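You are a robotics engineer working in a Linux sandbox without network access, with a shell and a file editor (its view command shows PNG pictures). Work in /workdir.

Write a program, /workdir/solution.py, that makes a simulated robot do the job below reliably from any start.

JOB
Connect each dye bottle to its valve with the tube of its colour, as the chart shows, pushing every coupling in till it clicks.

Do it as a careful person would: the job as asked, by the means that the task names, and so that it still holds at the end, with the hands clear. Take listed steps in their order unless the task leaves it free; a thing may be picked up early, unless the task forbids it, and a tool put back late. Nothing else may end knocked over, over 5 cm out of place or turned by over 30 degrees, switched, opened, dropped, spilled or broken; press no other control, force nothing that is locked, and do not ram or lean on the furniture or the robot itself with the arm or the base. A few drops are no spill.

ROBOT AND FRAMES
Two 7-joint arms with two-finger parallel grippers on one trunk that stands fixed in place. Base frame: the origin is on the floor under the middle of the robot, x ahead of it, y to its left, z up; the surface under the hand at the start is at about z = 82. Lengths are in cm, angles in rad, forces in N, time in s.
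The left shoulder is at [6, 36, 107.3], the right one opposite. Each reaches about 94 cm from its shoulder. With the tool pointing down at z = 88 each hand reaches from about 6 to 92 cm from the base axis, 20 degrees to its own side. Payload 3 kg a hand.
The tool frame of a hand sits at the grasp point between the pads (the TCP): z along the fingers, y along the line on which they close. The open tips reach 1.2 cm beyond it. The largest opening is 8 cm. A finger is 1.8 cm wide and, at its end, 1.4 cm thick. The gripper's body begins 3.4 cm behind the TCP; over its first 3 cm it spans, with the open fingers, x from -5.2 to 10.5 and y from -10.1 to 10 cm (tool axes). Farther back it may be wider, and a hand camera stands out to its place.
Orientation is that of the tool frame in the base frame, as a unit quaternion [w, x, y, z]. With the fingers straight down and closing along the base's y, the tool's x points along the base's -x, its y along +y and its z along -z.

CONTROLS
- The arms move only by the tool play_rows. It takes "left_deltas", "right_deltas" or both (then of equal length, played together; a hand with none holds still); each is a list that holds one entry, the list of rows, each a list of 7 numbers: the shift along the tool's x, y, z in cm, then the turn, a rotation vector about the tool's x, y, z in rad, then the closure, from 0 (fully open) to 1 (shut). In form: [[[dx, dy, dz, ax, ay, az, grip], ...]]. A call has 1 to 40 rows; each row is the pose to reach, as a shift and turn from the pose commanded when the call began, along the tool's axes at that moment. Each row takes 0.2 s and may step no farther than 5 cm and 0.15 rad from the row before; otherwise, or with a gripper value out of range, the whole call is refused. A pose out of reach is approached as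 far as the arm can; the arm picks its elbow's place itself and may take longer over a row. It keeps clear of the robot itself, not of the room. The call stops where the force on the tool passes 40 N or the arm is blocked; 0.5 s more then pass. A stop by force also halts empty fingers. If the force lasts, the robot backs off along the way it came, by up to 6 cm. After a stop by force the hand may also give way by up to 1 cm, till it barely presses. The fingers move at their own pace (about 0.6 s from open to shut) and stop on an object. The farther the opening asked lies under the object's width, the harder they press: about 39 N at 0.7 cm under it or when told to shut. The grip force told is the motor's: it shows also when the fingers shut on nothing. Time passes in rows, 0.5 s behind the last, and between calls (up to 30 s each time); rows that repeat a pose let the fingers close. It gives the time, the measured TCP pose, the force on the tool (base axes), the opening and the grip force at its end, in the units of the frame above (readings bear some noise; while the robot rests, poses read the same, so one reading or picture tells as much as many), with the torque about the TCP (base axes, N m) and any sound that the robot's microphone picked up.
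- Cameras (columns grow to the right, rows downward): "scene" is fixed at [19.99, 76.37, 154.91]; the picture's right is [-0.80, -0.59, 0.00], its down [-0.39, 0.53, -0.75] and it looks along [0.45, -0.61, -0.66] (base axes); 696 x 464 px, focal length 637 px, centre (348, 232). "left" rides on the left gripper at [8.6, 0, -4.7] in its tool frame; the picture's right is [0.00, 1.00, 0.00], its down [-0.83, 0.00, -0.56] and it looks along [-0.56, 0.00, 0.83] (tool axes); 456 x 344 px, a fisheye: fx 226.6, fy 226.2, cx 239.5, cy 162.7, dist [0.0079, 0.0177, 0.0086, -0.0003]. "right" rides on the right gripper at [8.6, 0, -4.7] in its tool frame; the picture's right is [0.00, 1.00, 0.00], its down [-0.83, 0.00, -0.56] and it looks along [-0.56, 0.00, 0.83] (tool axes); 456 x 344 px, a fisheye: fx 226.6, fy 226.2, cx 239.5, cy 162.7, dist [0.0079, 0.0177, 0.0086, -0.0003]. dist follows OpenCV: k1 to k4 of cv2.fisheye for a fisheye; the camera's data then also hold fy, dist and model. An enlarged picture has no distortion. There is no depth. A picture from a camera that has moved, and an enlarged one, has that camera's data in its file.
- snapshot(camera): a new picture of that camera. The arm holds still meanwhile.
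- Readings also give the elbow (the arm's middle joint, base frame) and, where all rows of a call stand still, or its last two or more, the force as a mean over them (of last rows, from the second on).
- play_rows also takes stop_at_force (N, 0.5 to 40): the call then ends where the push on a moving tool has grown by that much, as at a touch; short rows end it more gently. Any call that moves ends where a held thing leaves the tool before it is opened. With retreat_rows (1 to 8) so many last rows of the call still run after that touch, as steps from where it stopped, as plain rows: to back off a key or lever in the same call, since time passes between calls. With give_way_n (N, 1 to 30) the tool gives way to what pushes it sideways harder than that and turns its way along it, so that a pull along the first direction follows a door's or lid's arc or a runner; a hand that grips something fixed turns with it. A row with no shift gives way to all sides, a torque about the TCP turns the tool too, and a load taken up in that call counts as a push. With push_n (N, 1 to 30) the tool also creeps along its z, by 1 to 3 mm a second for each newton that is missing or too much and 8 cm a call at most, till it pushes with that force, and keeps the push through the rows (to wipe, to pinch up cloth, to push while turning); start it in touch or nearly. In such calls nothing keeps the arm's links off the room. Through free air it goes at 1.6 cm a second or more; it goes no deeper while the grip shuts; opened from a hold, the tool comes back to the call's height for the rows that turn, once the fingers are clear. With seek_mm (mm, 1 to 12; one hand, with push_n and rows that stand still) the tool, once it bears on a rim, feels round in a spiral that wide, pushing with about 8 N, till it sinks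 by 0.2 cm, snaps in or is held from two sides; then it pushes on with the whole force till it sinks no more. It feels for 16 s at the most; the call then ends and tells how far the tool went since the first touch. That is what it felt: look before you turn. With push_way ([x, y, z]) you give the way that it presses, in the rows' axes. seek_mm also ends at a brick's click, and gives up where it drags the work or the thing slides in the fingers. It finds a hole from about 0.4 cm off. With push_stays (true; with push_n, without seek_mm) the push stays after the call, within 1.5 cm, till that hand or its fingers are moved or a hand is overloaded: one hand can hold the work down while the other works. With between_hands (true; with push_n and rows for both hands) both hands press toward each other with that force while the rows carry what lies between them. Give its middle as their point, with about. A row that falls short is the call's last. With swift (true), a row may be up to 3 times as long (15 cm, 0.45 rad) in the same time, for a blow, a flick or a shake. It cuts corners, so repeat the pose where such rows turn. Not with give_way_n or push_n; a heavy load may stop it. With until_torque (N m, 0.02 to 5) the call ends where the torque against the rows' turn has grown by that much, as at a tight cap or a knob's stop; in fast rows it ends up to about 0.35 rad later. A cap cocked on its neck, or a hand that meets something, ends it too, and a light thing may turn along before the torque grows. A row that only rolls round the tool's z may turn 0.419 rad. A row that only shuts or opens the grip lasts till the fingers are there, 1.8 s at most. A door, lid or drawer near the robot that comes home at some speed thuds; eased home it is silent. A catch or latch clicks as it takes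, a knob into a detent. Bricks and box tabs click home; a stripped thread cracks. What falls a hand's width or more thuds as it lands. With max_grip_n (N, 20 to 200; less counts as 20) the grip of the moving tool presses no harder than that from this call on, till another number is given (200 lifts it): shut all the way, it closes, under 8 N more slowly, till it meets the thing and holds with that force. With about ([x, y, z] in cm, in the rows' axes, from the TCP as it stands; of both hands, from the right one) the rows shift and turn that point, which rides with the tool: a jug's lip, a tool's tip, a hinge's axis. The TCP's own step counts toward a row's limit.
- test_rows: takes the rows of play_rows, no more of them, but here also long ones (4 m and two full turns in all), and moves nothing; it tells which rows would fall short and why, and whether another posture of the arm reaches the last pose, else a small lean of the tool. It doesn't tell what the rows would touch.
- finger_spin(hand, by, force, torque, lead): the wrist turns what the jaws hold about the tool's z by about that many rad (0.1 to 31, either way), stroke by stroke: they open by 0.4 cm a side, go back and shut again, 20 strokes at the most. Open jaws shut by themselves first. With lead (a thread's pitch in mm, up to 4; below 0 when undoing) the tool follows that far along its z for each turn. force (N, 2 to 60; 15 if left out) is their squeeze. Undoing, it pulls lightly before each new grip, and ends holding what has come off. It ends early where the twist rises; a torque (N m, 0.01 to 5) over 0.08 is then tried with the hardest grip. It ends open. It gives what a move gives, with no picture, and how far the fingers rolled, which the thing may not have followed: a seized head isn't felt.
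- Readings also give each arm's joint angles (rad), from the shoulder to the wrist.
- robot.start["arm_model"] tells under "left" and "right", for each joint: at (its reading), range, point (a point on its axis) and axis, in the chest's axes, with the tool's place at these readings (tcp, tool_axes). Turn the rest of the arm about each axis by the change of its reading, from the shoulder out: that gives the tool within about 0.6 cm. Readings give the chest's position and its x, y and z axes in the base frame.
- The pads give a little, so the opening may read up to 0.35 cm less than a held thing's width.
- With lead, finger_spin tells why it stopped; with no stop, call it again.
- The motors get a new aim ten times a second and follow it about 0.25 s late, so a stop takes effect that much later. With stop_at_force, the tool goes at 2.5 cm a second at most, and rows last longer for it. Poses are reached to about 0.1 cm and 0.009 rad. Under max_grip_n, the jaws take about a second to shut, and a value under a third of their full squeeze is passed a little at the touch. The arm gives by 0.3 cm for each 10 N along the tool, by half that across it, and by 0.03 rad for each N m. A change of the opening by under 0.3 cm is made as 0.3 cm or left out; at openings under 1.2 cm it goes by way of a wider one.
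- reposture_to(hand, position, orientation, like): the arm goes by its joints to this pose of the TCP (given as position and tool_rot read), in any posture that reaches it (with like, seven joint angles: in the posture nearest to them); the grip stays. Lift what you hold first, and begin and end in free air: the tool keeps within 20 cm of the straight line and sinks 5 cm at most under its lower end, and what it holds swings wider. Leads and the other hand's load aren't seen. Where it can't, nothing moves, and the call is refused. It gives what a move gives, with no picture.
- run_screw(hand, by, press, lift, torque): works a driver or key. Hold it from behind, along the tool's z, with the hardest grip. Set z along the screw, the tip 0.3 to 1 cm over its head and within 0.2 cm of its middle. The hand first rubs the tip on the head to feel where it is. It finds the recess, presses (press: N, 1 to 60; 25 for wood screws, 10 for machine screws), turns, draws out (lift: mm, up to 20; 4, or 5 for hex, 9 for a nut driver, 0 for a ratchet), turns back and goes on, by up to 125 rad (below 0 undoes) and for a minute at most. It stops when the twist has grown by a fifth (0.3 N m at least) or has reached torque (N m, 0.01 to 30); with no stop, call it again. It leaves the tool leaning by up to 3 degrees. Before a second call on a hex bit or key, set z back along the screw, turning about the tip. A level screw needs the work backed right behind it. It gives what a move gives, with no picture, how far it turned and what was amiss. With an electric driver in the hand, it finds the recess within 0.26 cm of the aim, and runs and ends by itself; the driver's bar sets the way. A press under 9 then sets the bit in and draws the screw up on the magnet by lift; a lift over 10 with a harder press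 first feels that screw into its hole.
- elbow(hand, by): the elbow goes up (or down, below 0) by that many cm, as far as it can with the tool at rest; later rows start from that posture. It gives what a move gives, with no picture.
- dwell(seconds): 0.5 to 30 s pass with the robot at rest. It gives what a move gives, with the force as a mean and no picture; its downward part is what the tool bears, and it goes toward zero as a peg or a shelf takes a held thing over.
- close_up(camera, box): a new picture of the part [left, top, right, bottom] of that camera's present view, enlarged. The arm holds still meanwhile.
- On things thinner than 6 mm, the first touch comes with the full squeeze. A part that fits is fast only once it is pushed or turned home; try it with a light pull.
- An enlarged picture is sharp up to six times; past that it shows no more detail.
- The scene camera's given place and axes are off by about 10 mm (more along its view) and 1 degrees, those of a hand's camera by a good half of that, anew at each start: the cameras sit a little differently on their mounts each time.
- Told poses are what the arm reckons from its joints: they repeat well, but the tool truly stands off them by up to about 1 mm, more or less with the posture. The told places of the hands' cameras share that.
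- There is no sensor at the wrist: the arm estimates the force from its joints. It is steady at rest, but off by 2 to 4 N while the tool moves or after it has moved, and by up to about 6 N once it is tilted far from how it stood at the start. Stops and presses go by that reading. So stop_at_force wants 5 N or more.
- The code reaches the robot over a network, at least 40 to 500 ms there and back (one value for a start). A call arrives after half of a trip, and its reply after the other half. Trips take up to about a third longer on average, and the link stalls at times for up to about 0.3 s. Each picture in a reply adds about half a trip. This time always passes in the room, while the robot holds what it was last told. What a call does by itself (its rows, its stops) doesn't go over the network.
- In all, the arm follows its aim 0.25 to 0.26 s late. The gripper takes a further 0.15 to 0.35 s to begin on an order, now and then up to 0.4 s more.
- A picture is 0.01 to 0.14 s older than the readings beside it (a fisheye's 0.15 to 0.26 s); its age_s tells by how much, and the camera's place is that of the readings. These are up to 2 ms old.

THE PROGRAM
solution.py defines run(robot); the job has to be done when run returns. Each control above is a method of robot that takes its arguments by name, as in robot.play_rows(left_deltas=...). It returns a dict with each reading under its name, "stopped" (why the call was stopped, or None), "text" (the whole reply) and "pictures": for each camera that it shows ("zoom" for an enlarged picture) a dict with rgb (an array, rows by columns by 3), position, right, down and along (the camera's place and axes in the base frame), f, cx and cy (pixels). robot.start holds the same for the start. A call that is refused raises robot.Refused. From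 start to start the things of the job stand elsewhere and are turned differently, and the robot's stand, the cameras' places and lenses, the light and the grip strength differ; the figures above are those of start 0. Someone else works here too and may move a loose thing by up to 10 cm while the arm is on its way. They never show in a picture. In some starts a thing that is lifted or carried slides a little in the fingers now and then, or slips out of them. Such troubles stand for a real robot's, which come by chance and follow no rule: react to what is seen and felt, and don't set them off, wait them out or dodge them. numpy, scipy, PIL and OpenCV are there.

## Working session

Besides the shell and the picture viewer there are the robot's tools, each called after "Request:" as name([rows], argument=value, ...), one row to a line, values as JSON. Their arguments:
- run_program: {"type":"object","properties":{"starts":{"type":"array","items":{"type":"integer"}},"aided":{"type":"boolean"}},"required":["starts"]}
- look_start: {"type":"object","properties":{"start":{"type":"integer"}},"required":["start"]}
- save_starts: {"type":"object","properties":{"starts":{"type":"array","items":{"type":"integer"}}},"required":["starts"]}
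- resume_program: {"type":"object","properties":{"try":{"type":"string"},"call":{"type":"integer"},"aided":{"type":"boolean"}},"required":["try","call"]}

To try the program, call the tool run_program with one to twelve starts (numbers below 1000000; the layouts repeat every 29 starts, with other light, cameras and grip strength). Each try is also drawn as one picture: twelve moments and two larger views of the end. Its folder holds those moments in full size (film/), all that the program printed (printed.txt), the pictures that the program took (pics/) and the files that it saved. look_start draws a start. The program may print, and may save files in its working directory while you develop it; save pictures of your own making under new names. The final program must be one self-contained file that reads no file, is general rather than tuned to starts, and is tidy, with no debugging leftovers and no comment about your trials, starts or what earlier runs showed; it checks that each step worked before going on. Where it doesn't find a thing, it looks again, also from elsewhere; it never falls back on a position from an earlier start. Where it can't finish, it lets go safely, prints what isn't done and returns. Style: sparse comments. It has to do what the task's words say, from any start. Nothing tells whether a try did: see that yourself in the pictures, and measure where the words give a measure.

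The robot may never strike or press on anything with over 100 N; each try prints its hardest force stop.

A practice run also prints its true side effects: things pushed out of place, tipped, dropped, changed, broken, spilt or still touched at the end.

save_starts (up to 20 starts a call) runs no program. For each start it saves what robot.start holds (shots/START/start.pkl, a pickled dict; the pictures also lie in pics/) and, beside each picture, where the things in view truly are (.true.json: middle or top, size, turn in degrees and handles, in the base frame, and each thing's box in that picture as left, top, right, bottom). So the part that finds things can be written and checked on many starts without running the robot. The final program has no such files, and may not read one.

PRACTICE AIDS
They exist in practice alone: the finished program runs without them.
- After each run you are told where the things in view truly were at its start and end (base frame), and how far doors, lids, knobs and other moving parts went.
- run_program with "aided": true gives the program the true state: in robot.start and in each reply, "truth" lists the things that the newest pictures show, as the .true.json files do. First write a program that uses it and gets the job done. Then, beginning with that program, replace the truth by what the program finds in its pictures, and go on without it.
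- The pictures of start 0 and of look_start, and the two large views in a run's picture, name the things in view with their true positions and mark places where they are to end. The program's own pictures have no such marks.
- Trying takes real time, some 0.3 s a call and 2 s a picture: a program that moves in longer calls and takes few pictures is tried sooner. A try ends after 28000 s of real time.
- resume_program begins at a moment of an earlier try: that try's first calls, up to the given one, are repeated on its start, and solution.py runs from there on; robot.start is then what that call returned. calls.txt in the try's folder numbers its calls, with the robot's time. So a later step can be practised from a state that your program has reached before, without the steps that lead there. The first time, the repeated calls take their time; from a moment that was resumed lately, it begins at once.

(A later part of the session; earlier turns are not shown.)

```bash
cd /workdir && cat src/c_job.py
```

```text
SAFE, CARRY, TAUT, HOIST = 20.0, 12.0, 28.0, 44.5
VALVE_LEAN, BOTTLE_LEAN = 0.25, 0.38
OPENING = 2.2
FRONT_EDGE = 19.0
SLACK = 25.0
LANDING = -1.05
DROOP = 0.09
TRIES = 7
# A coupling clicks only when it is straight: push, then push harder while raising and swaying its tail.
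PUSHES = [(21, through((0, 0.13), (0, 0.13))), (23, through((0, 0.25), (0, 0.25), (0, 0.05))),
          (23, through((0.2, -0.1), (-0.2, -0.1), (0, -0.35), (0, -0.1)))]

# Where to take hold: on a coupling's body, or on its tube with the coupling `ahead` cm farther on.
Target = collections.namedtuple("Target", "colour middle axis ahead")
Grip = collections.namedtuple("Grip", "cost position angles opening span")
Hold = collections.namedtuple("Hold", "cost hand target ground")
# What a hand holds, where it took it, the lean at which it lies level and how low it is in the fingers.
Held = collections.namedtuple("Held", "colour position angles level low")


class Job:
    def __init__(self, robot):
        self.link = Link(robot)
        self.left, self.right = self.hands = Hand(self.link, "left"), Hand(self.link, "right")
        self.unit = self.board = self.edge = None
        self.wanted, self.plugged, self.started = [], set(), set()
        self.hints, self.misses = {}, []
        self.tries, self.crossings = collections.Counter(), collections.Counter()
        self.lost, self.checked, self.pops = False, False, 0

    def other(self, hand):
        return self.right if hand is self.left else self.left

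    def worker(self, socket):
        """The hand that can push at that socket and leave the other one room on the unit."""
        return self.left if socket % 6 < 3 else self.right

    def solids(self):
        unit = self.unit.solids(self.plugged | self.started) if self.unit else []
        return unit + ([self.board] if self.board else [])

    def unit_for(self, hand):
        """The unit at the height at which that hand's camera sees it."""
        return Unit([*self.unit.origin[:2], hand.bench + VALVE_HEIGHT], self.unit.yaw)

    def spot(self, x, y, height):
        """A point given along the unit's x and y, at a height over the bench."""
        return self.unit.world([x, y, height - VALVE_HEIGHT])

    def anchor(self, colour):
        """Where the tube of that colour is plugged in, or None."""
        return next((self.unit.sockets[s] - 3.5 * X for s in self.plugged if self.wanted[s] == colour), None)

    def room(self, position, angles, opening=OPENING):
        points = position + hand_points(opening) @ attitude(angles).T
        return min((solid.gap(points).min() for solid in self.solids()), default=np.inf)

    # Getting about

    def travel(self, hand, position, angles, height=SAFE, **options):
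        """Goes there by way of a height at which the hand passes over all that is in between."""
        hand.rise(min(height, CARRY))
        start, start_angles, angles = hand.position, hand.angles, np.array(angles, float)
        for level in np.arange(BENCH + height, BENCH + SAFE + 4, 2):
            a, b = start + max(0, level - start[2]) * Z, position + max(0, level - position[2]) * Z
            if all(self.room(a + s * (b - a), start_angles + s * (angles - start_angles), hand.opening) > 1
                   for s in np.linspace(0, 1, 15)):
                break
        step = options.get("step", 4.0)
        if a[2] > start[2] + 1.2:
            hand.go(a, step=step, within=4)
        if b[2] > position[2] + 0.5:
            hand.go(b, angles, step=step, within=4)
        hand.go(position, angles, **options)

    def rest(self, hand):
        middle = self.unit.origin[1] if self.unit else 0
        home = np.array([44, middle + 50 * hand.side, BENCH + 29])
        if np.linalg.norm(hand.position - home) > 3:
            self.travel(hand, home, (0, 0.2, 0), height=17, within=12, opening=None if hand.held else 8)
            with contextlib.suppress(Trouble):
                hand.take_posture(ELBOW_UP)
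            if np.linalg.norm(hand.position - home) > 3:
                hand.go(home, (0, 0.2, 0), within=3)

    def in_reach(self, hand, x, y, height, yaw, lean):
        """That pose, or the nearest that the hand reaches, giving up yaw, lean and y in turn."""
        for shift, tilt, turn in itertools.product(range(0, 30, 2), (0, 0.2, 0.4), (0, 0.2, 0.4, 0.6)):
            pose = self.spot(x, y + shift * hand.side, height), (self.unit.yaw + yaw * (1 - turn), lean + tilt, 0)
            if hand.reaches(*pose):
                return pose
        raise Trouble(f"the {hand.name} hand doesn't reach over the bench")

    # Learning the scene

    def find_unit(self, hand, views=()):
        stands = iter([(42, 0, 32), (48, -12 * hand.side, 36), (48, 12 * hand.side, 36), (36, 0, 40)])
        views = list(views)
        while True:
            if not views:
                stand = next(stands, None)
                if stand is None:
                    raise Trouble("the dosing unit is nowhere to be seen")
                self.travel(hand, np.array(stand) + BENCH * Z, (0, 0.2, 0), settle=2, opening=8)
                views.append(hand.look())
            unit, score = rough_unit(views.pop())
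            note("rough", unit and unit.origin, score)
            if score > (0.6 if self.plugged else 0.72):
                self.unit = unit
                return

    def calibrate(self, hand):
        """Finds the camera's true mount and the unit's place from several views of the sockets."""
        views = []
        for x, y, height, yaw, lean in ((-8, 0, 20, 0, 0.75), (-2, 0, 20, 0, 0), (-7, 6, 14, -0.6, LEAN),
                                        (-6, 0, 9, 0, LEAN), (-7, -6, 14, 0.6, LEAN), (-7, 0, 15, 0, LEAN)):
            self.travel(hand, self.spot(x, y, height), (self.unit.yaw + yaw, lean, 0), height=0, settle=2)
            views.append(hand.look())
        unit, mount, seen = fit_unit(views, self.unit, range(12), (1.5, 0.9, 0.5, 0.4))
        colours = sorted_colours(views, unit.dyes, 50)
        if len(seen) < 50 or len(set(seen)) < 12 or not colours:
            raise Trouble("the sockets are not where the unit seemed to be")
        self.unit, hand.mount, hand.bench = unit, mount, unit.bench
        self.edge = unit.origin[0] - FRONT_EDGE
        hand.white = np.median([view.white for view in views], axis=0)
        return colours

    def study_chart(self):
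        for side, x, y, height in ((1, -4, 33, 24), (1, -10, 28, 28), (1, -2, 42, 22), (1, -14, 38, 30),
                                   (-1, -6, 33, 26), (-1, -14, 28, 30)):
            hand = self.left if side > 0 else self.right
            self.travel(hand, self.spot(x, side * y, height), (self.unit.yaw, 0.45, 0), settle=2, opening=8)
            colours, board = read_chart(hand.look(), hand.bench)
            if colours:
                self.board = board
                return colours
        raise Trouble("the chart can't be read")

    def spot_tubes(self, hand):
        """Notes which tubes lie at that hand's side of the unit."""
        ground = self.survey(hand, self.spot(3, 28 * hand.side, 0))
        for colour in HUES:
            ends = [middle for middle, _, doubt in ground.couplings(colour) if doubt < 0.5]
            if ends:
                self.hints[colour] = np.mean(ends, axis=0)
        note("hints", {c: self.unit.local(p)[:2].round().tolist() for c, p in self.hints.items()})

    def learn_scene(self):
        first = [self.right.first[0]] if self.unit is None else []
        self.rest(self.left)
        self.find_unit(self.right, first)
        self.calibrate(self.right)
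        self.spot_tubes(self.right)
        self.rest(self.right)
        bottles = self.calibrate(self.left)
        valves = self.study_chart()
        self.spot_tubes(self.left)
        self.wanted = valves + bottles
        note("scene", self.unit.origin, self.left.bench, self.right.bench)

    def track_unit(self, hand, socket):
        """Fits the unit to its free sockets from in front of that one, and gives those that are seen."""
        _, y, z = self.unit.places[socket]
        free = [s for s in range(12) if s not in self.plugged]
        enough = (0, 1, 1, 2, 3)[min(len(set(free) - self.started), 4)]
        stands = (-4.5, 12.6 + 0.8 * z), (4.5, 17.5), (-7, 20), (7, 20)
        for wide, (aside, height) in itertools.product((False, True), stands):
            self.travel(hand, *self.in_reach(hand, -6, y + aside, height, 0, LEAN), height=CARRY, step=2.5, settle=2)
            view = hand.look()
            guess = wide and rough_unit(view)[0] or self.unit
            guess = Unit([*guess.origin[:2], hand.bench + VALVE_HEIGHT], guess.yaw)
            unit, _, seen = fit_unit([view], guess, free, (1.8, 0.8, 0.4) if wide else (1.3, 0.4), hand.mount)
            dyes = tinted(view, unit.dyes, self.wanted[6:]).sum()
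            note("track", unit.origin - self.unit.origin, np.degrees(unit.yaw), seen, len(free), dyes, wide)
            if dyes >= 2 + wide and len(seen) >= enough:
                self.unit, self.lost = unit, False
                return seen
        self.lost = True
        raise Trouble("the unit is not where it was")

    def refind_unit(self):
        self.rest(self.left)
        self.find_unit(self.right)
        self.track_unit(self.right, 9)

    def survey(self, hand, point, height=SAFE):
        """A picture of the bench round a point, from above."""
        self.rest(self.other(hand))
        x, y, _ = self.unit.local(point)
        stand, angles = self.spot(np.clip(x - 3, -9, 8), y, height), (self.unit.yaw, 0.0, 0)
        for _ in range(40):
            if hand.reaches(stand, angles):
                break
            stand = stand + normed((hand.shoulder + 45 * X - stand) * [1, 1, 0])
        self.travel(hand, stand, angles, height=17, settle=2, within=3, opening=None if hand.held else 8)
        note("survey", hand.name, self.unit.local(hand.position))
        return Ground(hand.look(), self.unit_for(hand), self.solids(), self.edge)

    # Choosing a hold

    def plan_grip(self, hand, target, ground):
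        """The cheapest way for that hand to take a target, or None."""
        colour, middle, axis, ahead = target
        clutter, grips = ground.clutter(colour, middle, axis), []
        radius = TUBE if ahead else RADIUS
        lean = np.clip((VALVE_LEAN if self.anchor(colour) is None else BOTTLE_LEAN) + np.arcsin(axis[2]), 0.1, 0.42)
        skews = np.radians([0, 30, -30] if ahead else [0, 12, -12, 24, -24, 36, -36, 48, -48, 60, -60])
        for skew, play in itertools.product(skews, (1.5, 0.8)):
            yaw = wrapped(np.arctan2(axis[1], axis[0]) + skew + 0.8 * hand.side) - 0.8 * hand.side
            span = min(2 * radius + 1.8 * abs(np.sin(skew)), 3.0) / max(np.cos(skew), 0.85)
            angles, opening = np.array([yaw, lean, 0]), span + play + 0.6 * bool(ahead)
            position = grip_position(middle, radius, angles)
            if not (hand.reaches(position, angles) and hand.reaches(position + 7 * Z, angles)):
                continue
            room = self.room(position, angles, opening)
            if room > 0.35:
                swept = patch_points(middle - SETBACK * heading(yaw), heading(yaw), heading(yaw + np.pi / 2),
                                     1.2, opening / 2 + 1.5, ground.STEP)
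                cost = (2 * skew ** 2 + 0.5 * max(0, 1.2 - room) + 0.05 * (play < 1)
                        + 1.5 * ground.at(clutter, swept).sum() * ground.STEP ** 2)
                grips.append(Grip(cost, position, angles, opening, span))
        return min(grips, key=lambda grip: grip.cost, default=None)

    def can_start(self, hand, socket):
        """Whether that hand may set a coupling in; at an outer valve the unit turns unless it is held."""
        if socket in (0, 5) and hand is not self.worker(socket):
            return False
        lean = VALVE_LEAN if socket < 6 else BOTTLE_LEAN
        return hand.reaches(self.unit.sockets[socket] + [-2, 0, 1], (self.unit.yaw, lean, 0))

    def best_hold(self, targets, ground, hands, socket):
        """The cheapest hold on one of the (cost, target) for any of the hands, or None."""
        holds = []
        for (cost, target), hand in itertools.product(targets, hands):
            if grip := self.plan_grip(hand, target, ground):
                cost += grip.cost + 0.1 * max(0, -hand.side * target.middle[1] - 14)
                cost += 2.5 * sum(miss.colour == target.colour and np.linalg.norm(miss.middle - target.middle) < 1.5
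                                  for miss in self.misses)
                if not target.ahead and hand is not self.worker(socket):
                    cost += 0.9 if self.can_start(hand, socket) else 1.7
                holds.append(Hold(cost, hand, target, ground))
        return cheapest(holds)

    def hold_on_end(self, socket, ground, hands):
        """The best hold on a free coupling in view, or else on the tube just behind it."""
        colour, ends = self.wanted[socket], []
        for middle, axis, doubt in ground.couplings(colour):
            curls = self.anchor(colour) is None and ground.lies_left(colour, middle, axis)
            ends.append((doubt + 1.5 * curls, Target(colour, middle, axis, 0)))
            note("seen", colour, middle, axis, self.unit.local(middle), doubt, bool(curls), [g and round(float(g.cost), 2) for h in self.hands for g in [self.plan_grip(h, ends[-1][1], ground)]])
        hold = self.best_hold(ends, ground, hands, socket)
        if hold and hold.cost < 3:
            return hold
        behind = []
        for (doubt, end), (point, way) in itertools.product(ends, ground.stretches(colour)):
            ahead = np.linalg.norm(end.middle - point)
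            if 3.5 < ahead < 13 and (end.middle - point) @ end.axis > 0.6 * ahead:
                way = way * np.sign(way @ (end.middle - point))
                behind.append((3.2 + 2 * doubt + 0.06 * ahead, Target(colour, point, way, ahead)))
        return cheapest([hold, self.best_hold(behind, ground, hands, socket)])

    def hold_on_tube(self, socket, ground, hand):
        """The best hold on a tube whose free end is out of sight: as near to that end as may be."""
        colour = self.wanted[socket]
        anchor, targets = self.anchor(colour), []
        length = None if anchor is None else ground.along_tube(colour, anchor)
        for point, way in ground.stretches(colour):
            for axis in (way, -way):
                cost = 7 + 0.03 * np.linalg.norm(point - self.unit.origin) - 0.3 * axis[0]
                if anchor is not None:
                    here, farther = ground.at(length, np.array([point, point + 0.6 * axis]))
                    cost += 2 * (farther < here) - 0.1 * here
                if anchor is None or min(here / 2, np.linalg.norm(point - anchor)) > 6:
                    targets.append((cost, Target(colour, point, axis, 8)))
        return self.best_hold(targets, ground, [hand], socket)

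    def choose_hold(self, socket):
        """Looks for the socket's tube, first where it is thought to be."""
< truncated lines 281-433 >
...our, middle, axis, shown, (middle - hand.position) @ frame, axis @ frame, hand.opening)
        if shown < 0.55 or not 1.0 < hand.opening < 1.55 or (middle - hand.position) @ axis < -0.1:
            raise Trouble(f"the {colour} coupling sits badly in the fingers")
        return (middle + TO_TIP * axis - DROOP * frame[:, 2] - hand.position) @ hand.axes, axis @ hand.axes

    def aim(self, hand, socket):
        """Brings the held coupling before its socket; gives the pose at which its tip is at the mouth."""
        self.track_unit(hand, socket)
        tip, axis = self.gauge(hand, socket)
        unit = self.unit_for(hand)
        way, left = unit.axes[:, 0], unit.axes[:, 1]
        nominal = attitude((unit.yaw, hand.held.level, -0.1 * hand.side * (hand is self.worker(socket))))
        angles = angles_of(Rotation.align_vectors([way], [nominal @ axis])[0].as_matrix() @ nominal, unit.yaw)
        lean = np.clip(angles[1], *((0.03, 0.47) if socket < 6 else (0.27, 0.7)))
        note("lean", angles[1], lean)
        if abs(lean - angles[1]) > 0.08:
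            raise Trouble(f"the {hand.held.colour} coupling has tilted in the fingers")
        angles[1] = lean
        mouth = unit.sockets[socket] - attitude(angles) @ tip
        if socket < 6 and self.plugged & {max(6, socket + 5), socket + 6}:
            # A tube from the bottles hangs in the way: come down beside it and brush it aside.
            beside = mouth - 2.2 * way + (4 if self.tries[socket] % 3 == 2 else -4) * left
            hand.go(beside + 8 * Z, angles, step=2)
            hand.go(beside + 1.8 * Z, angles, step=1.5)
            hand.go(mouth - 2.2 * way + 1.8 * Z, angles, step=1)
        hand.go(mouth - 1.8 * way, angles, step=1.5)
        return mouth, angles

    def set_in(self, hand, socket, mouth, angles):
        """Feels the held coupling into its socket, as far as the catch."""
        way, left = self.unit.axes[:, 0], self.unit.axes[:, 1]
        force, enough, plenty = (10, 0.08, 0.3) if hand is self.worker(socket) else (8.5, 0.33, 0.55)

        def depth():
            if hand.opening < 0.9:
                self.started.add(socket)
                raise Trouble(f"the {self.wanted[socket]} coupling has slipped from the fingers")
            return (hand.position - mouth) @ way

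        for aside, up in ((0, 0), (0, 0.2), (0, -0.2), (0.3, 0), (-0.3, 0)):
            start = mouth + aside * left + up * Z
            hand.go(start - 0.6 * way, angles, step=0.5, settle=2)
            note("aim", angles, hand.held.colour, hand.position, "socket", self.unit_for(hand).sockets[socket], self.link.readings[hand.name + "_joint angles"])
            hand.move(start + 1.0 * way, angles, step=0.08, stop_at_force=6)
            note("in", (hand.position - mouth) @ self.unit.axes, hand.force, hand.held.colour, hand.position)
            for width in (0.22, 0.3):
                if not -0.9 < depth() < plenty:
                    break
                hand.press(way, force, spiral(width, 0.18))
                note("pressed", (hand.position - mouth) @ self.unit.axes, hand.force, hand.held.colour, hand.position)
            if depth() > enough:
                self.started.add(socket)
                return True
            hand.move(hand.position - 0.5 * way, step=0.25)
        hand.go(mouth - 2.2 * way, angles, step=0.5)
        return False

    def coupling_in(self, hand, socket):
        """The coupling that sits in a socket as a target, and how deep it is in; or None and None."""
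        colour, unit = self.wanted[socket], self.unit_for(hand)
        guess = unit.sockets[socket] + (1 - TO_TIP) * unit.axes[:, 0]
        view = hand.look_at(guess, 3.5)
        middle, axis, shown = fit_coupling([view], [view.tint(colour)], unit.axes, guess, [0.5, 0.2, 0.06, 0.04, 0.06])
        note("inside", socket, colour, middle, axis, shown, (middle - unit.sockets[socket]) @ unit.axes + TO_TIP * X)
        if shown < 0.5:
            return None, None
        return Target(colour, middle, axis, 0), (middle - unit.sockets[socket]) @ unit.axes[:, 0] + TO_TIP

    def regrip(self, hand, socket):
        """Takes hold of a coupling that sits loosely in its socket."""
        self.rest(self.other(hand))
        empty = socket in self.track_unit(hand, socket)
        angles = np.array([self.unit.yaw, VALVE_LEAN if socket < 6 else BOTTLE_LEAN, -0.1 * hand.side])
        for shift in (0, 5, -5):
            hand.go(self.unit.sockets[socket] + [-2.5, shift, 8], angles, step=2.5, settle=2, opening=5)
            target, depth = self.coupling_in(hand, socket)
            if empty or target:
                break
        if empty or not target or depth < -0.4:
            self.started.discard(socket)
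            self.hints[self.wanted[socket]] = self.spot(-5, self.unit.places[socket, 1], 0)
            raise Trouble(f"the {self.wanted[socket]} coupling is no longer in its socket")
        position = grip_position(target.middle, RADIUS, angles)
        self.crossings[target.colour] += bool(shift)
        if crossings := self.crossings[target.colour]:
            # Another tube arches over the coupling: brush it aside with the shut fingers.
            over, aside = position + 1.75 * upright(angles), 4 * (-1) ** crossings * self.unit.axes[:, 1]
            hand.go(over + aside + 7 * Z, angles, step=1.5, settle=3, opening=0)
            hand.go(over + aside, angles, step=1.5)
            hand.go(over, angles, step=0.7)
            hand.grip(OPENING)
        else:
            hand.go(position + 2.4 * upright(angles), angles, step=2, settle=2, opening=OPENING)
        for force in (7, 9):
            if not hand.move(position, angles, step=0.4, stop_at_force=force):
                break
        if hand.position[2] > position[2] + 0.4:
            self.crossings[target.colour] += 1
            raise Trouble(f"the fingers don't get down to the {target.colour} coupling")
        try:
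            self.close_on(hand, target._replace(axis=X), angles)
        finally:
            if hand.opening < 0.9:
                self.started.discard(socket)
        hand.held = hand.held._replace(position=None)
        if depth < 0.2:
            self.draw_out(hand, socket)

    def draw_out(self, hand, socket):
        self.started.discard(socket)
        hand.go(hand.position - 3.2 * self.unit.axes[:, 0], step=0.3)

    @contextlib.contextmanager
    def unit_held(self, holder, socket):
        """Presses the unit onto the bench, as near to the socket as the working hand leaves room for."""
        y = holder.side * min(holder.side * self.unit.places[socket, 1] + 14.6, 12.3)
        touch = self.unit_for(holder).world([2.0, y, 4.72])
        angles = (self.unit.yaw - holder.side * np.pi / 2, 0.65 if abs(y) > 12 else 0.5, 0.55 * holder.side)
        holder.take_posture(ELBOW_OUT)
        self.travel(holder, touch + [-2, 4 * holder.side, 9], angles, height=17, opening=0)
        holder.go(touch + 0.8 * Z, angles, step=2)
        try:
            holder.press(-Z, 27, np.zeros((9, 2)), push_stays=True)
            note("hold", holder.position - touch, holder.force, self.link.readings[holder.name + "_joint angles"])
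            if holder.force[2] < 10:
                raise Trouble("the unit is not held down")
            yield
        finally:
            holder.move(holder.position + [-0.3, 0.3 * holder.side, 2], step=0.5)
            holder.move(holder.position + [-2, 4 * holder.side, 8], step=2.5, opening=8)
        self.rest(holder)

    def click(self, hand, socket):
        """Pushes a started coupling home and lets go, or draws it out again if it doesn't click."""
        begin, way, heard = hand.position, self.unit.axes[:, 0], len(self.link.sounds)
        for push in (*PUSHES, None):
            if push:
                stopped = hand.press(way, *push)
            else:
                stopped = hand.move(hand.position + 0.6 * way, step=0.08, stop_at_force=9)
            note("push", push and push[0], bool(stopped), self.link.sounds[heard:], (hand.position - begin) @ self.unit.axes, hand.force, hand.held.colour, hand.position)
            if self.link.sounds[heard:][-1:] == ["snap"]:
                self.started.discard(socket)
                self.plugged.add(socket)
                hand.ease_off(way)
                return self.let_go(hand)
            if hand.opening < 0.9:
                raise Trouble(f"the {self.wanted[socket]} coupling has slipped from the fingers")
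            if stopped or (hand.position - begin) @ way > 1.3:
                break
        self.draw_out(hand, socket)

    # The job as a whole

    def advance(self, socket):
        """One step towards that socket: plugs its coupling in, or lays it where that can be done."""
        worker = self.worker(socket)
        self.checked = False
        if socket not in self.started:
            if self.tries[socket] > 1:
                self.rest(self.other(worker))
                self.track_unit(worker, socket)
            hold = self.choose_hold(socket)
            hand, ahead = hold.hand, hold.target.ahead
            note("ADVANCE", self.wanted[socket], socket, hand.name, ahead, hold.cost)
            spot = self.clear_spot(hand, socket) if ahead or not self.can_start(hand, socket) else None
            self.take(hold)
            if not ahead and self.anchor(hold.target.colour) is None:
                self.hoist(hand, socket)
            if spot is not None:
                return self.lay(hand, spot - min(ahead, spot[0] - self.edge - 3) * X, (self.unit.yaw, LEAN, 0))
            if hand is not worker:
                if not any(self.set_in(hand, socket, *self.aim(hand, socket)) for _ in range(2)):
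                    raise Trouble(f"the {hold.target.colour} coupling doesn't find its socket")
                hand.ease_off(self.unit.axes[:, 0])
                self.let_go(hand)
        if not worker.held:
            self.regrip(worker, socket)
        for _ in range(3):
            pose = None if socket in self.started else self.aim(worker, socket)
            with self.unit_held(self.other(worker), socket):
                if pose is None or self.set_in(worker, socket, *pose):
                    self.click(worker, socket)
            if socket in self.plugged:
                note("PLUGGED", socket, ends(self))
                return
            self.tries[socket] += 1
        raise Trouble(f"the {self.wanted[socket]} coupling doesn't click home")

    def check(self):
        """Looks at every plugged coupling; one that is gone or stands out counts as not plugged."""
        self.pops, hand, depths = self.link.sounds.count("pop"), self.right, {}
        self.rest(self.left)
        if self.todo():
            self.track_unit(hand, min(self.todo(), key=lambda socket: self.unit.places[socket, 1]))
        for y in (6.3, -6.3, 12, 0, -12):
            unsure = [s for s in sorted(self.plugged - set(depths)) if abs(self.unit.places[s, 1] - y) < 7]
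            if not unsure:
                continue
            self.travel(hand, *self.in_reach(hand, 2, y, 20, 0, 0), settle=2, opening=8)
            view, unit = hand.look(), self.unit_for(hand)
            for socket in unsure:
                target, depth = self.coupling_in(hand, socket)
                if target:
                    depths[socket] = depth
                elif find_bore(view, unit.sockets[socket], unit.axes, 0.6) is not None:
                    note("GONE", socket)
                    self.plugged.discard(socket)
        note("depths", {s: round(float(d), 2) for s, d in sorted(depths.items())}, "unseen", self.plugged - set(depths))
        slopes = [(depths[a] - depths[b]) / (a - b) for a, b in itertools.combinations(depths, 2) if a // 6 == b // 6]
        slope = np.median(slopes) if len(slopes) > 9 else 0
        depths = {socket: depth - slope * (socket % 6 - 2.5) for socket, depth in depths.items()}
        for socket, depth in depths.items():
            if depth < np.median([SEATED, *(d for s, d in depths.items() if s // 6 == socket // 6)]) - 0.42:
                note("LOOSE", socket)
                self.plugged.discard(socket)
                self.started.add(socket)
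        self.checked = True

    def recover(self, socket=None):
        """Puts down what a hand still holds and brings both hands clear."""
        for hand in sorted(self.hands, key=lambda hand: hand.held is not None):
            with contextlib.suppress(Trouble):
                if hand.held and hand.opening > 0.12 and socket not in self.started:
                    if self.lost and hand.held.position is not None:
                        self.lay(hand, hand.held.position, hand.held.angles)
                    else:
                        self.lay(hand, self.clear_spot(hand, socket), (self.unit.yaw, LEAN, 0))
            with contextlib.suppress(Trouble):
                self.let_go(hand)
            with contextlib.suppress(Trouble):
                self.rest(hand)

    def attempt(self, step, socket=None):
        try:
            if self.lost:
                self.refind_unit()
            step() if socket is None else step(socket)
        except (Trouble, ValueError, IndexError) as trouble:
            print(f"Trying again: {trouble}")
            note("TROUBLE", str(trouble), ends(self), [self.link.readings[h.name + "_joint angles"] for h in self.hands])
            self.recover(socket)

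    def todo(self):
        """The sockets still to do: tube by tube from the left, the valve before the bottle."""
        order = [s for valve in range(6) for s in (valve, self.wanted.index(self.wanted[valve], 6))]
        return [s for s in order if s not in self.plugged]

    def work(self):
        while not self.wanted and self.tries["scene"] < 4:
            self.tries["scene"] += 1
            self.attempt(self.learn_scene)
        while self.wanted:
            socket = min((s for s in self.todo() if self.tries[s] < 2 * TRIES),
                         key=lambda s: self.tries[s] // TRIES, default=None)
            doubtful = self.link.sounds.count("pop") > self.pops or (socket is None and not self.checked)
            if doubtful and self.tries["check"] < TRIES:
                self.tries["check"] += 1
                self.attempt(self.check)
            elif socket is not None:
                self.tries[socket] += 1
                self.attempt(self.advance, socket)
            else:
                break
        self.recover()


def cheapest(holds):
    return min(filter(None, holds), key=lambda hold: hold.cost, default=None)


def run(robot):
    job = Job(robot)
    job.work()
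    if not job.wanted:
        print("Not done: the unit or its chart could not be made out; no tube is connected.")
    for socket in job.todo() if job.wanted else []:
        place = f"valve {socket + 1}" if socket < 6 else "its bottle"
        print(f"Not done: the {job.wanted[socket]} tube is not connected to {place}.")
```

```bash
cd /workdir && sed -n 278,436p src/c_job.py
```

```text
    def choose_hold(self, socket):
        """Looks for the socket's tube, first where it is thought to be."""
        colour, worker = self.wanted[socket], self.worker(socket)
        places = [self.spot(*place, 0) for place in ((0, 25), (4, -28), (-8, 6), (-8, -12), (0, 42), (10, -44))]
        places.sort(key=lambda place: np.linalg.norm(place - self.hints.get(colour, worker.shoulder)))
        holds, grounds = [], []
        for place in ([self.hints[colour]] if colour in self.hints else []) + places:
            hand = worker if worker.side * place[1] > -22 else self.other(worker)
            ground = self.survey(hand, place)
            hold = self.hold_on_end(socket, ground, self.hands)
            if hold and hold.hand is not hand:
                hand, ground = hold.hand, self.survey(hold.hand, hold.target.middle)
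                hold = self.hold_on_end(socket, ground, [hand])
            if hold and hold.cost < 5:
                return hold
            holds.append(hold)
            grounds.append((ground, hand))
        hold = cheapest(holds + [self.hold_on_tube(socket, ground, hand) for ground, hand in grounds])
        if not hold:
            raise Trouble(f"no end of the {colour} tube is to be had")
        return hold

    def clear_spot(self, hand, socket):
        """The emptiest place near a socket where that hand and its worker get at a coupling."""
        colour, towards = self.wanted[socket], self.unit.sockets[socket]
        ground = self.survey(hand, self.spot(-8, self.unit.places[socket, 1], 0))
        clutter = np.maximum(ground.clutter(colour), ~ground.seen)
        crowding = cv2.GaussianBlur(clutter, (0, 0), sigmaX=2.8 / ground.STEP, sigmaY=2.2 / ground.STEP)
        angles, anchor, spots = (self.unit.yaw, LEAN, 0), self.anchor(colour), []
        shunned = [middle for middle, _, _ in ground.couplings(colour)]
        shunned += [miss.middle for miss in self.misses if miss.colour == colour][-3:]
        for x, y in itertools.product(np.arange(-12, 7, 2), np.arange(-34, 35, 1.5)):
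            point = self.spot(x, y, 1.7)
            taut = 0 if anchor is None else max(0, np.linalg.norm(point - anchor) - SLACK)
            if all(taker.reaches(point + 2 * normed(point - taker.shoulder) + 4 * Z, angles)
                   for taker in (hand, self.worker(socket))):
                cost = (10 * ground.at(crowding, point[None])[0] + 0.3 * max(0, 3 - self.room(point, angles))
                        + 0.015 * np.linalg.norm(point - towards) + 0.05 * max(0, -7 - x) + 0.5 * taut
                        + 0.15 * sum(max(0, 6 - np.linalg.norm(point - place)) for place in shunned))
                spots.append((cost, point))
        if not spots:
            raise Trouble(f"there is no place to lay the {colour} tube")
        note("spot", self.unit.local(min(spots, key=lambda spot: spot[0])[1]), min(spots, key=lambda spot: spot[0])[0])
        return min(spots, key=lambda spot: spot[0])[1]

    # Handling a tube

    def close_on(self, hand, target, angles):
        low = (hand.position - grip_position(target.middle, RADIUS, angles))[2]
        hand.grip(0, lift=0.05)
        note("width", hand.opening)
        if not (0.12 < hand.opening < 0.65 if target.ahead else 1.05 < hand.opening < 1.5):
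            raise Trouble(f"the {target.colour} tube is not in the fingers as it should be")
        hand.held = Held(target.colour, hand.position, hand.angles, angles[1] - np.arcsin(target.axis[2]),
                         low if low > 0.25 else 0)
        middle, frame = hand.held_pose()
        others = {self.wanted[socket] for socket in self.plugged} - {target.colour}
        if others and not target.ahead and self.crossings[target.colour] < 4:
            if hand.look_at(middle, 2.2).crossed(target.colour, others, middle, frame):
                self.crossings[target.colour] += 1
                self.let_go(hand)
                raise Trouble(f"another tube is pinched with the {target.colour} coupling")

    def take(self, hold):
        _, hand, target, ground = hold
        colour, grip = target.colour, self.plan_grip(hand, target, ground)
        self.misses.append(target)
        self.hints[colour] = target.middle
        self.travel(hand, grip.position + 7 * Z, grip.angles, height=CARRY + 2, settle=2, opening=5)
        if not target.ahead:
            views = [ground.view, hand.look_at(target.middle, 4.0)]
            frame = about_z(np.arctan2(target.axis[1], target.axis[0]))
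            middle, axis, shown = fit_coupling(views, [view.tint(colour) for view in views], frame,
                                               target.middle, [0.4, 0.3, 0.25, 0.12, 0.04])
            note("near", colour, middle, axis, shown)
            target = Target(colour, middle, axis, 0)
            grip = self.plan_grip(hand, target, ground)
            if shown < 0.35 or grip is None or views[1].dye_at(middle, axis) != colour:
                raise Trouble(f"the {colour} coupling is not as it seemed")
        _, position, angles, opening, span = grip
        hand.go(position + 2.2 * Z, angles, step=2, settle=1, opening=opening)
        hand.move(position + 0.8 * Z, angles, step=0.5, stop_at_force=8)
        for force in (7, 9):
            hand.move(position - (0.8 if target.ahead else 0.4) * Z, angles, step=0.1, stop_at_force=force)
            note("touch", hand.name, target.ahead, grip.cost, angles, opening, hand.position - position, self.link.readings[hand.name + "_joint angles"])
            if hand.position[2] < position[2] + 0.28 or force > 7:
                break
            # A finger stands on the tray's rim or on another tube: narrow the grip.
            hand.move(hand.position + 0.25 * Z)
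            hand.grip(span + 0.4)
        if hand.position[2] > position[2] + 0.7:
            self.misses.append(target)
            raise Trouble(f"the fingers don't get down to the {colour} tube")
        self.close_on(hand, target, angles)
        self.misses.pop()

    def hoist(self, hand, socket):
        """Lifts a loose tube clear of the others and lays its far end out to the right of the socket."""
        level, bend = hand.held.level, np.array([self.edge - self.unit.origin[0], self.unit.places[socket, 1]])
        far, near = (bend + length * heading(LANDING)[:2] for length in (22, 14))
        hand.rise(7)
        hand.go(hand.position + 15 * Z, step=2.5, within=10)
        hand.go(*self.in_reach(hand, -9, self.unit.local(hand.position)[1], HOIST, 0, 0.7), step=2.5, within=10)
        hand.go(*self.in_reach(hand, *far, HOIST, LANDING, 0.7), step=2, settle=7, within=10)
        note("top", self.unit.local(hand.position), hand.angles, ends(self))
        hand.go(*self.in_reach(hand, *far, HOIST - 8, LANDING, 0.7), step=1.5, within=10)
        hand.go(*self.in_reach(hand, *near, CARRY + 0.7, LANDING, level), step=1.8, within=10)
        self.hints[hand.held.colour] = self.spot(*(bend + 17 * heading(LANDING)[:2]), 0)
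        note("landed", self.unit.local(hand.position), hand.angles, ends(self))

    def let_go(self, hand):
        """Opens the fingers and lifts them clear, tipping off any tube that has caught on one of them."""
        hand.held = None
        if hand.closure < 0.9:
            return
        hand.grip(OPENING)
        with contextlib.suppress(Trouble):
            hand.rise(max(CARRY, hand.position[2] - hand.bench + 4.5))
        hand.grip(8)
        start, angles, side = hand.position, hand.angles, 0
        left = heading(angles[0] + np.pi / 2)
        for shift, lift in ((3, 1), (4, 2), (6, 3), (6, 0), (9, 0), (9, 4)):
            if not (seen := hand.snag()):
                # A tube caught out of sight makes itself felt before the hand is above its reach.
                if not hand.move(np.array([*start[:2], hand.bench + TAUT]), angles, step=2, stop_at_force=7):
                    return
                note("TUG", hand.position - start, hand.force)
                side = -side or np.sign(hand.force @ left)
                hand.move(start, angles, step=2)
            side = seen or side
            note("SNAG", seen, side, shift)
            hand.move(start + side * shift * left + lift * Z, (*angles[:2], side * 0.9), step=1, stop_at_force=8)
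            hand.move(hand.position + 2 * Z, step=0.5, stop_at_force=6)
            hand.move(hand.position, (*angles[:2], 0), settle=2)

    def lay(self, hand, point, angles):
        """Puts what the hand holds down on the bench or tray under that point."""
        above = np.array([*point[:2], hand.bench + tip_depth(LEAN) + 3.2])
        self.hints[hand.held.colour] = above - 4 * Z
        self.travel(hand, above, angles, height=CARRY, step=2.5)
        hand.move(above - 3.1 * Z, step=0.35, stop_at_force=7)
        self.let_go(hand)
        note("laid", self.unit.local(point), ends(self))

    def gauge(self, hand, socket):
        """The tip and the axis of the held coupling in the tool's frame, seen against the white block."""
        colour, y = hand.held.colour, self.unit.places[socket, 1]
        between = y + (PITCH / 2 if socket % 6 == 5 else -PITCH / 2)
        hand.go(self.unit.world([-10, between, 9]), (self.unit.yaw, 0, 0), step=2, settle=2, within=3)
        middle, frame = hand.held_pose()
        view = hand.look_at(middle, 2.2)
        starts = [(0, 0, up, 0, pitch) for up, pitch in ((0, 0), (-0.3, 0.15), (0, 0.25), (0.5, -0.2))]
        middle, axis, shown = fit_coupling([view], [view.silhouette(colour)], frame, middle,
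                                           [0.5, 0.06, 0.25, 0.04, 0.15], starts, ferrule=True)
        note("gauge", colour, middle, axis, shown, (middle - hand.position) @ frame, axis @ frame, hand.opening)
        if shown < 0.55 or not 1.0 < hand.opening < 1.55 or (middle - hand.position) @ axis < -0.1:
            raise Trouble(f"the {colour} coupling sits badly in the fingers")
        return (middle + TO_TIP * axis - DROOP * frame[:, 2] - hand.position) @ hand.axes, axis @ hand.axes
```

```bash
cd /workdir && cat src/b_robot.py
```

```text
DOWN = np.diag([-1.0, 1.0, -1.0])
LEAN = 0.35
SETBACK = 0.3
GIVE = 0.014
ELBOW_UP = [0, -0.6, 0, 2.6, 0, 1.0, 0]
ELBOW_OUT = [1.5, -1.1, -1.3, 2.6, -1.0, 1.2, 0.5]


class Trouble(Exception):
    """A step went wrong in a way that looking again may mend."""


def attitude(angles):
    """The tool's axes for (yaw, lean, roll): it faces along the yaw, its fingers forward by the lean."""
    yaw, lean, roll = angles
    return Rotation.from_euler("ZXY", [yaw, roll, -lean]).as_matrix() @ DOWN


def angles_of(axes, near_yaw):
    yaw, roll, lean = Rotation.from_matrix(axes @ DOWN).as_euler("ZXY") * [1, 1, -1]
    return np.array([near_yaw + wrapped(yaw - near_yaw), lean, roll])


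def upright(angles):
    """Straight up, but for the roll."""
    return attitude(angles * np.array([1, 0, 1])) @ -Z


def spiral(width, height):
    """A path that winds out and back in to where it began, last passing above it."""
    share = np.minimum(np.arange(1, 19) / 16, 1)[:, None]
    return np.minimum(1, 1.6 * np.sin(np.pi * share)) * np.hstack(
        [width * np.sin(4 * np.pi * share), -height * np.cos(4 * np.pi * share)])


def through(*corners):
    """A path by way of these corners, three rows to each."""
    return np.vstack([np.linspace(a, b, 4)[1:] for a, b in zip([(0, 0), *corners], corners)])


def hand_points(opening):
    """Points on the gripper that could meet something first, in the tool's frame."""
    body = itertools.product((-2.2, 0, 2.2), np.linspace(-10.2, 10.2, 15), (-3.4, -7, -10.3))
    block = itertools.product((-5.3,), (-2.5, 0, 2.5), (-4.5, -8.3))
    camera = itertools.product((7.4, 11.1), (-2.1, 0, 2.1), (-5.0, -8.5))
    fingers = [(x, side * (opening / 2 + thick), z) for x in (-0.9, 0.9) for side in (-1, 1)
               for thick, z in ((0, 1.2), (1.4, 1.2), (1.5, -0.8), (2.4, -2.4))]
    return np.array([*body, *block, *camera, *fingers])


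def tip_depth(lean):
    """How far the fingers' lowest corner lies under the TCP."""
    return 1.2 * np.cos(lean) + 0.9 * abs(np.sin(lean))


def grip_position(middle, radius, angles):
    """Where the TCP stands to hold a round thing with the fingers as low as its underside."""
    yaw, lean, _ = angles
    rise = tip_depth(lean) - radius
    return middle + about_z(yaw) @ Rotation.from_rotvec(angles[2] * X).apply([-SETBACK - rise * np.tan(lean), 0, rise])


class Link:
    """The robot, its latest readings and the sounds heard so far."""

    def __init__(self, robot):
        self.robot, self.readings, self.sounds = robot, dict(robot.start), []

    def call(self, control, **arguments):
        try:
            reply = getattr(self.robot, control)(**arguments)
        except self.robot.Refused as refusal:
            raise Trouble(f"{control} was refused: {refusal}")
        self.readings.update(reply)
        self.sounds += re.findall("snap|pop", str(reply.get("heard")))
        return reply


class Hand:
    def __init__(self, link, name):
        self.link, self.name, self.side = link, name, 1 if name == "left" else -1
        self.closure, self.yaw, self.held = 0.0, 0.0, None
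        self.mount, self.white, self.bench = np.zeros(6), None, BENCH
        self.shoulder = np.array([6, 36 * self.side, 107.3])
        self.first = View(link.readings["pictures"][name]), self.position, self.axes

    @property
    def position(self):
        return np.array(self.link.readings[self.name + "_position"], float)

    @property
    def axes(self):
        w, x, y, z = self.link.readings[self.name + "_tool_rot"]
        return Rotation.from_quat([x, y, z, w]).as_matrix()

    @property
    def angles(self):
        return angles_of(self.axes, self.yaw)

    @property
    def opening(self):
        return float(self.link.readings[self.name + "_gripper_width"])

    @property
    def force(self):
        return np.array(self.link.readings[self.name + "_contact_force"], float)

    def reaches(self, position, angles):
        """Whether arm and wrist have room to spare at that pose."""
        along = attitude(angles)[:, 2]
        wrist = position - 20.7 * along - self.shoulder
        stretch = np.hypot(wrist @ along, np.linalg.norm(np.cross(wrist, along)) - 8.8)
        twist = self.side * (angles[0] - np.arctan2(wrist[1], wrist[0]))
        return 20 < stretch < 70.5 and -3.3 < twist < 1.75

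    def play(self, rows, **options):
        rows = [[*map(float, row), self.closure] for row in rows]
        return self.link.call("play_rows", **{self.name + "_deltas": [rows]}, **options)["stopped"]

    def move(self, position, angles=None, step=4.0, settle=0, opening=None, **options):
        """Goes straight towards a pose; gives the reason if that was stopped."""
        angles = self.angles if angles is None else np.array(angles, float)
        if opening is not None:
            self.closure = float(np.clip(1 - opening / 8, 0, 1))
        for _ in range(5):
            start, start_angles, axes = self.position, self.angles, self.axes
            count = int(max(np.linalg.norm(position - start) / step, np.abs(angles - start_angles).sum() / 0.14)) + 1
            shares = np.arange(1, min(count, 40 - settle) + 1) / count
            shares = shares[shares * np.abs(angles - start_angles).sum() < 2.6]
            rows = [[*(share * (position - start) @ axes), *Rotation.from_matrix(
                axes.T @ attitude(start_angles + share * (angles - start_angles))).as_rotvec()] for share in shares]
            stopped = self.play(rows + rows[-1:] * settle, **options)
            self.yaw = start_angles[0] + shares[-1] * (angles[0] - start_angles[0])
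            if stopped or len(shares) == count:
                return stopped
        return "too far"

    def go(self, position, angles=None, within=0.6, **options):
        """As move, for free air: not getting there is trouble."""
        start = self.position
        for _ in range(2):
            stopped = self.move(position, angles, **options)
            if stopped:
                raise Trouble(f"the {self.name} hand was stopped: {stopped}")
            if np.linalg.norm(self.position - position) < within:
                return
        if not self.held and np.linalg.norm(self.position - start) < 0.1:
            # An arm that is wound up against its limits moves only by its joints.
            self.take_posture(ELBOW_UP, lift=10)
        raise Trouble(f"the {self.name} hand can't reach {np.round(position, 1)}")

    def take_posture(self, like, lift=0):
        """Swings the elbow, with the tool staying where it is or rising by `lift`."""
        turn, joints = (self.link.readings[self.name + key] for key in ("_tool_rot", "_joint angles"))
        if lift or np.abs(np.subtract(joints, like)[[0, 2]]).max() > 0.3:
            self.link.call("reposture_to", hand=self.name, position=[*map(float, self.position + lift * Z)],
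                           orientation=turn, like=like)
            note("posture", self.name, joints, self.link.readings[self.name + "_joint angles"], lift)

    def rise(self, level):
        """Goes up to that height over the bench, ready to stop should a tube catch."""
        if self.bench + level > self.position[2] + 1.5:
            self.move(self.position + 1.5 * upright(self.angles), step=0.5)
            if stopped := self.move(np.array([*self.position[:2], self.bench + level]), step=2, stop_at_force=8):
                raise Trouble(f"the {self.name} hand can't be lifted: {stopped}")

    def grip(self, opening, lift=0.0):
        self.closure = float(np.clip(1 - opening / 8, 0, 1))
        self.play([[*(lift * Z @ self.axes), 0, 0, 0]] * 4)

    def press(self, way, force, path, **options):
        """Pushes along `way` with that force while the hand follows a path of (left, up) shifts."""
        rows = [[*(shift @ self.axes), 0, 0, 0] for shift in np.asarray(path) @ [np.cross(Z, way), Z]]
        return self.play(rows, push_n=force, push_way=[*map(float, way @ self.axes)], **options)

    def ease_off(self, way):
        self.move(self.position + GIVE * min(0, self.force @ way) * way, step=0.15)

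    def held_pose(self):
        """Where the held coupling should be: its middle, and a frame whose x is its axis."""
        level = (0, self.held.level, 0)
        frame = self.axes @ attitude(level).T
        return self.position - frame @ grip_position((0.05 + self.held.low) * Z, RADIUS, level), frame

    def snag(self):
        """The side (1 for left, -1 for right) of the open finger on whose pad a tube hangs, or 0."""
        view = self.look()
        _, saturation, value, _ = view.colours
        for side in (1, -1):
            pad = np.array([[(x, side * y, z) for y in np.linspace(4.15, 4.65, 6)] for x, z in (
                (0.3, -0.7), (0.6, -0.7), (0.9, -0.7), (0.9, -0.4), (0.9, -0.1), (0.9, 0.2))])
            if np.percentile(view.sample(self.position + pad @ self.axes.T, saturation * value), 85) > 0.13:
                return side
        return 0

    def look(self):
        picture = self.link.call("snapshot", camera=self.name)["pictures"][self.name]
        return View(picture, self.mount, self.white)

    def look_at(self, point, half_width):
        """An enlarged picture that shows that many cm to each side of a point."""
        view, position, axes = self.first
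        view.set_mount(self.mount)
        as_at_first = position + axes @ ((point - self.position) @ self.axes)
        half = np.clip(half_width * view.f[0] / np.linalg.norm(as_at_first - view.place), 40, 150)
        size = np.array(view.image.shape[1::-1])
        middle = np.clip(view.project(as_at_first), half, size - half)
        box = [int(round(edge)) for edge in (*(middle - half), *(middle + half))]
        return View(self.link.call("close_up", camera=self.name, box=box)["pictures"]["zoom"],
                    self.mount, self.white)
```

```bash
cd /workdir && awk '$2>1400 && $2<2150' runs/037_start129/calls.txt | awk '{printf "%s:%s:%s ", $1, $2, substr($4,1,4)}' | fold -w 250 | head -60; ls runs/037_start129
```

```text
630:1403.2:play 631:1405.0:play 632:1406.6:play 633:1411.2:play 634:1413.8:repo 635:1416.0:play 636:1416.3:snap 637:1419.8:play 638:1421.4:play 639:1421.7:clos 640:1423.6:play 641:1425.0:play 642:1426.3:play 643:1427.3:play 644:1429.3:play 645:1431.4
:play 646:1433.0:play 647:1437.0:play 648:1438.4:play 649:1441.1:play 650:1442.6:repo 651:1447.1:play 652:1447.4:snap 653:1449.6:play 654:1449.9:snap 655:1453.2:play 656:1458.0:play 657:1458.3:snap 658:1461.0:play 659:1461.3:snap 660:1465.2:play 661:
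1466.8:play 662:1468.4:play 663:1469.8:play 664:1473.5:play 665:1475.3:play 666:1476.7:play 667:1481.1:play 668:1483.9:play 669:1485.2:play 670:1488.3:play 671:1490.3:play 672:1491.8:play 673:1496.1:play 674:1498.5:play 675:1498.7:snap 676:1506.1:pla
y 677:1510.9:play 678:1512.5:repo 679:1517.1:play 680:1517.4:snap 681:1519.8:play 682:1520.1:snap 683:1522.5:play 684:1524.1:play 685:1524.4:clos 686:1526.4:play 687:1527.7:play 688:1531.4:play 689:1533.3:play 690:1533.6:clos 691:1535.2:play 692:1539
.4:play 693:1542.3:play 694:1542.6:snap 695:1544.8:play 696:1545.1:clos 697:1548.5:play 698:1551.3:repo 699:1555.7:play 700:1557.2:play 701:1559.0:play 702:1561.5:play 703:1563.3:play 704:1566.9:play 705:1571.3:play 706:1573.2:play 707:1574.4:play 70
8:1576.6:play 709:1578.2:play 710:1580.2:play 711:1582.3:play 712:1582.6:snap 713:1589.1:play 714:1590.9:play 715:1592.5:play 716:1596.8:play 717:1599.5:repo 718:1601.5:play 719:1601.7:snap 720:1602.2:clos 721:1602.7:clos 722:1603.2:clos 723:1603.7:c
los 724:1604.3:clos 725:1604.8:clos 726:1607.0:play 727:1607.3:snap 728:1607.7:clos 729:1608.3:clos 730:1608.8:clos 731:1609.3:clos 732:1609.9:clos 733:1610.4:clos 734:1612.8:play 735:1613.1:snap 736:1615.1:play 737:1615.3:snap 738:1617.2:play 739:16
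17.5:snap 740:1620.0:play 741:1620.3:snap 742:1623.7:play 743:1624.0:snap 744:1626.6:play 745:1629.2:play 746:1629.4:snap 747:1632.0:play 748:1633.1:repo 749:1635.2:play 750:1635.5:snap 751:1637.6:play 752:1639.6:play 753:1639.9:snap 754:1642.9:play 
755:1643.9:repo 756:1647.7:play 757:1648.0:snap 758:1650.2:play 759:1651.8:play 760:1653.4:play 761:1654.8:play 762:1656.7:play 763:1657.7:play 764:1659.5:play 765:1661.8:play 766:1663.4:play 767:1667.0:play 768:1668.2:play 769:1671.2:play 770:1676.0
:play 771:1676.3:snap 772:1678.2:play 773:1678.5:snap 774:1680.3:play 775:1680.5:snap 776:1683.1:play 777:1683.4:snap 778:1686.7:play 779:1687.0:snap 780:1691.3:play 781:1691.6:snap 782:1693.9:play 783:1695.3:repo 784:1697.9:play 785:1698.2:snap 786:
1700.8:play 787:1701.1:snap 788:1704.0:play 789:1705.0:repo 790:1708.8:play 791:1709.1:snap 792:1711.4:play 793:1713.0:play 794:1714.6:play 795:1716.0:play 796:1718.5:play 797:1719.5:play 798:1721.2:play 799:1723.4:play 800:1725.4:play 801:1726.8:pla
y 802:1730.9:play 803:1735.1:play 804:1736.4:play 805:1739.3:play 806:1741.3:play 807:1742.9:play 808:1746.9:play 809:1749.3:play 810:1749.6:snap 811:1756.9:play 812:1761.1:play 813:1761.4:snap 814:1763.5:play 815:1763.8:snap 816:1766.2:play 817:1766
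.5:snap 818:1769.0:play 819:1769.3:snap 820:1771.7:play 821:1772.0:snap 822:1774.0:play 823:1777.4:play 824:1782.2:play 825:1782.5:snap 826:1784.6:play 827:1784.9:snap 828:1787.3:play 829:1787.5:snap 830:1790.1:play 831:1790.4:snap 832:1792.7:play 83
3:1793.0:snap 834:1795.3:play 835:1795.6:snap 836:1798.0:play 837:1798.3:snap 838:1801.0:play 839:1801.3:snap 840:1805.2:play 841:1808.6:play 842:1808.8:snap 843:1814.3:play 844:1814.6:snap 845:1816.1:play 846:1816.4:snap 847:1818.2:play 848:1818.5:s
nap 849:1822.0:play 850:1822.3:snap 851:1827.8:play 852:1828.1:snap 853:1829.8:play 854:1830.0:snap 855:1831.9:play 856:1832.2:snap 857:1835.9:play 858:1836.2:snap 859:1838.6:play 860:1843.0:play 861:1846.9:repo 862:1851.7:play 863:1852.0:snap 864:18
57.5:play 865:1857.8:snap 866:1859.3:play 867:1859.6:snap 868:1861.4:play 869:1861.7:snap 870:1865.2:play 871:1865.5:snap 872:1871.0:play 873:1871.3:snap 874:1873.0:play 875:1873.3:snap 876:1875.1:play 877:1875.4:snap 878:1879.1:play 879:1879.3:snap 
880:1883.9:play 881:1887.9:repo 882:1892.7:play 883:1893.0:snap 884:1898.5:play 885:1898.7:snap 886:1900.3:play 887:1900.6:snap 888:1902.4:play 889:1902.6:snap 890:1904.4:play 891:1905.4:play 892:1908.3:play 893:1910.9:repo 894:1915.7:play 895:1916.0
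:snap 896:1921.5:play 897:1921.8:snap 898:1923.3:play 899:1923.6:snap 900:1925.4:play 901:1925.7:snap 902:1929.2:play 903:1929.5:snap 904:1935.0:play 905:1935.3:snap 906:1937.0:play 907:1937.3:snap 908:1939.1:play 909:1939.4:snap 910:1943.0:play 911:
1943.3:snap 912:1947.3:play 913:1950.5:repo 914:1955.3:play 915:1955.6:snap 916:1960.9:play 917:1961.2:snap 918:1962.8:play 919:1963.1:snap 920:1965.0:play 921:1965.3:snap 922:1968.4:play 923:1968.7:snap 924:1970.5:play 925:1971.5:play 926:1974.7:pla
y 927:1977.3:repo 928:1982.3:play 929:1982.6:snap 930:1988.1:play 931:1988.4:snap 932:1989.9:play 933:1990.2:snap 934:1992.0:play 935:1992.3:snap 936:1996.0:play 937:1996.3:snap 938:2001.8:play 939:2002.1:snap 940:2003.8:play 941:2004.0:snap 942:2005
.9:play 943:2006.2:snap 944:2009.9:play 945:2010.1:snap 946:2014.0:play 947:2017.2:repo 948:2022.1:play 949:2022.3:snap 950:2027.9:play 951:2028.2:snap 952:2029.7:play 953:2030.0:snap 954:2031.8:play 955:2032.0:snap 956:2034.0:play 957:2035.0:play 95
8:2037.9:play 959:2040.6:repo 960:2045.4:play 961:2045.6:snap 962:2051.1:play 963:2051.4:snap 964:2052.9:play 965:2053.2:snap 966:2055.0:play 967:2055.3:snap 968:2057.1:play 969:2058.0:play 970:2061.0:play 971:2063.6:repo 972:2068.4:play 973:2068.7:s
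nap 974:2074.2:play 975:2074.5:snap 976:2076.1:play 977:2076.4:snap 978:2078.1:play 979:2078.4:snap 980:2080.2:play 981:2081.1:play 982:2083.9:play 983:2086.6:repo 984:2091.5:play 985:2091.8:snap 986:2097.2:play 987:2097.5:snap 988:2099.1:play 989:20
99.4:snap 990:2101.1:play 991:2101.4:snap 992:2105.0:play 993:2105.2:snap 994:2110.9:play 995:2111.2:snap 996:2112.8:play 997:2113.1:snap 998:2115.0:play 999:2115.2:snap 1000:2118.9:play 1001:2119.2:snap 1002:2123.2:play 1003:2126.3:repo 1004:2131.1:
play 1005:2131.4:snap 1006:2137.0:play 1007:2137.2:snap 1008:2138.8:play 1009:2139.1:snap 1010:2140.9:play 1011:2141.2:snap 1012:2143.2:play 1013:2144.1:play 1014:2146.9:play 1015:2149.6:repo calls.txt
film
film.png
pics
printed.txt
solution.py
```

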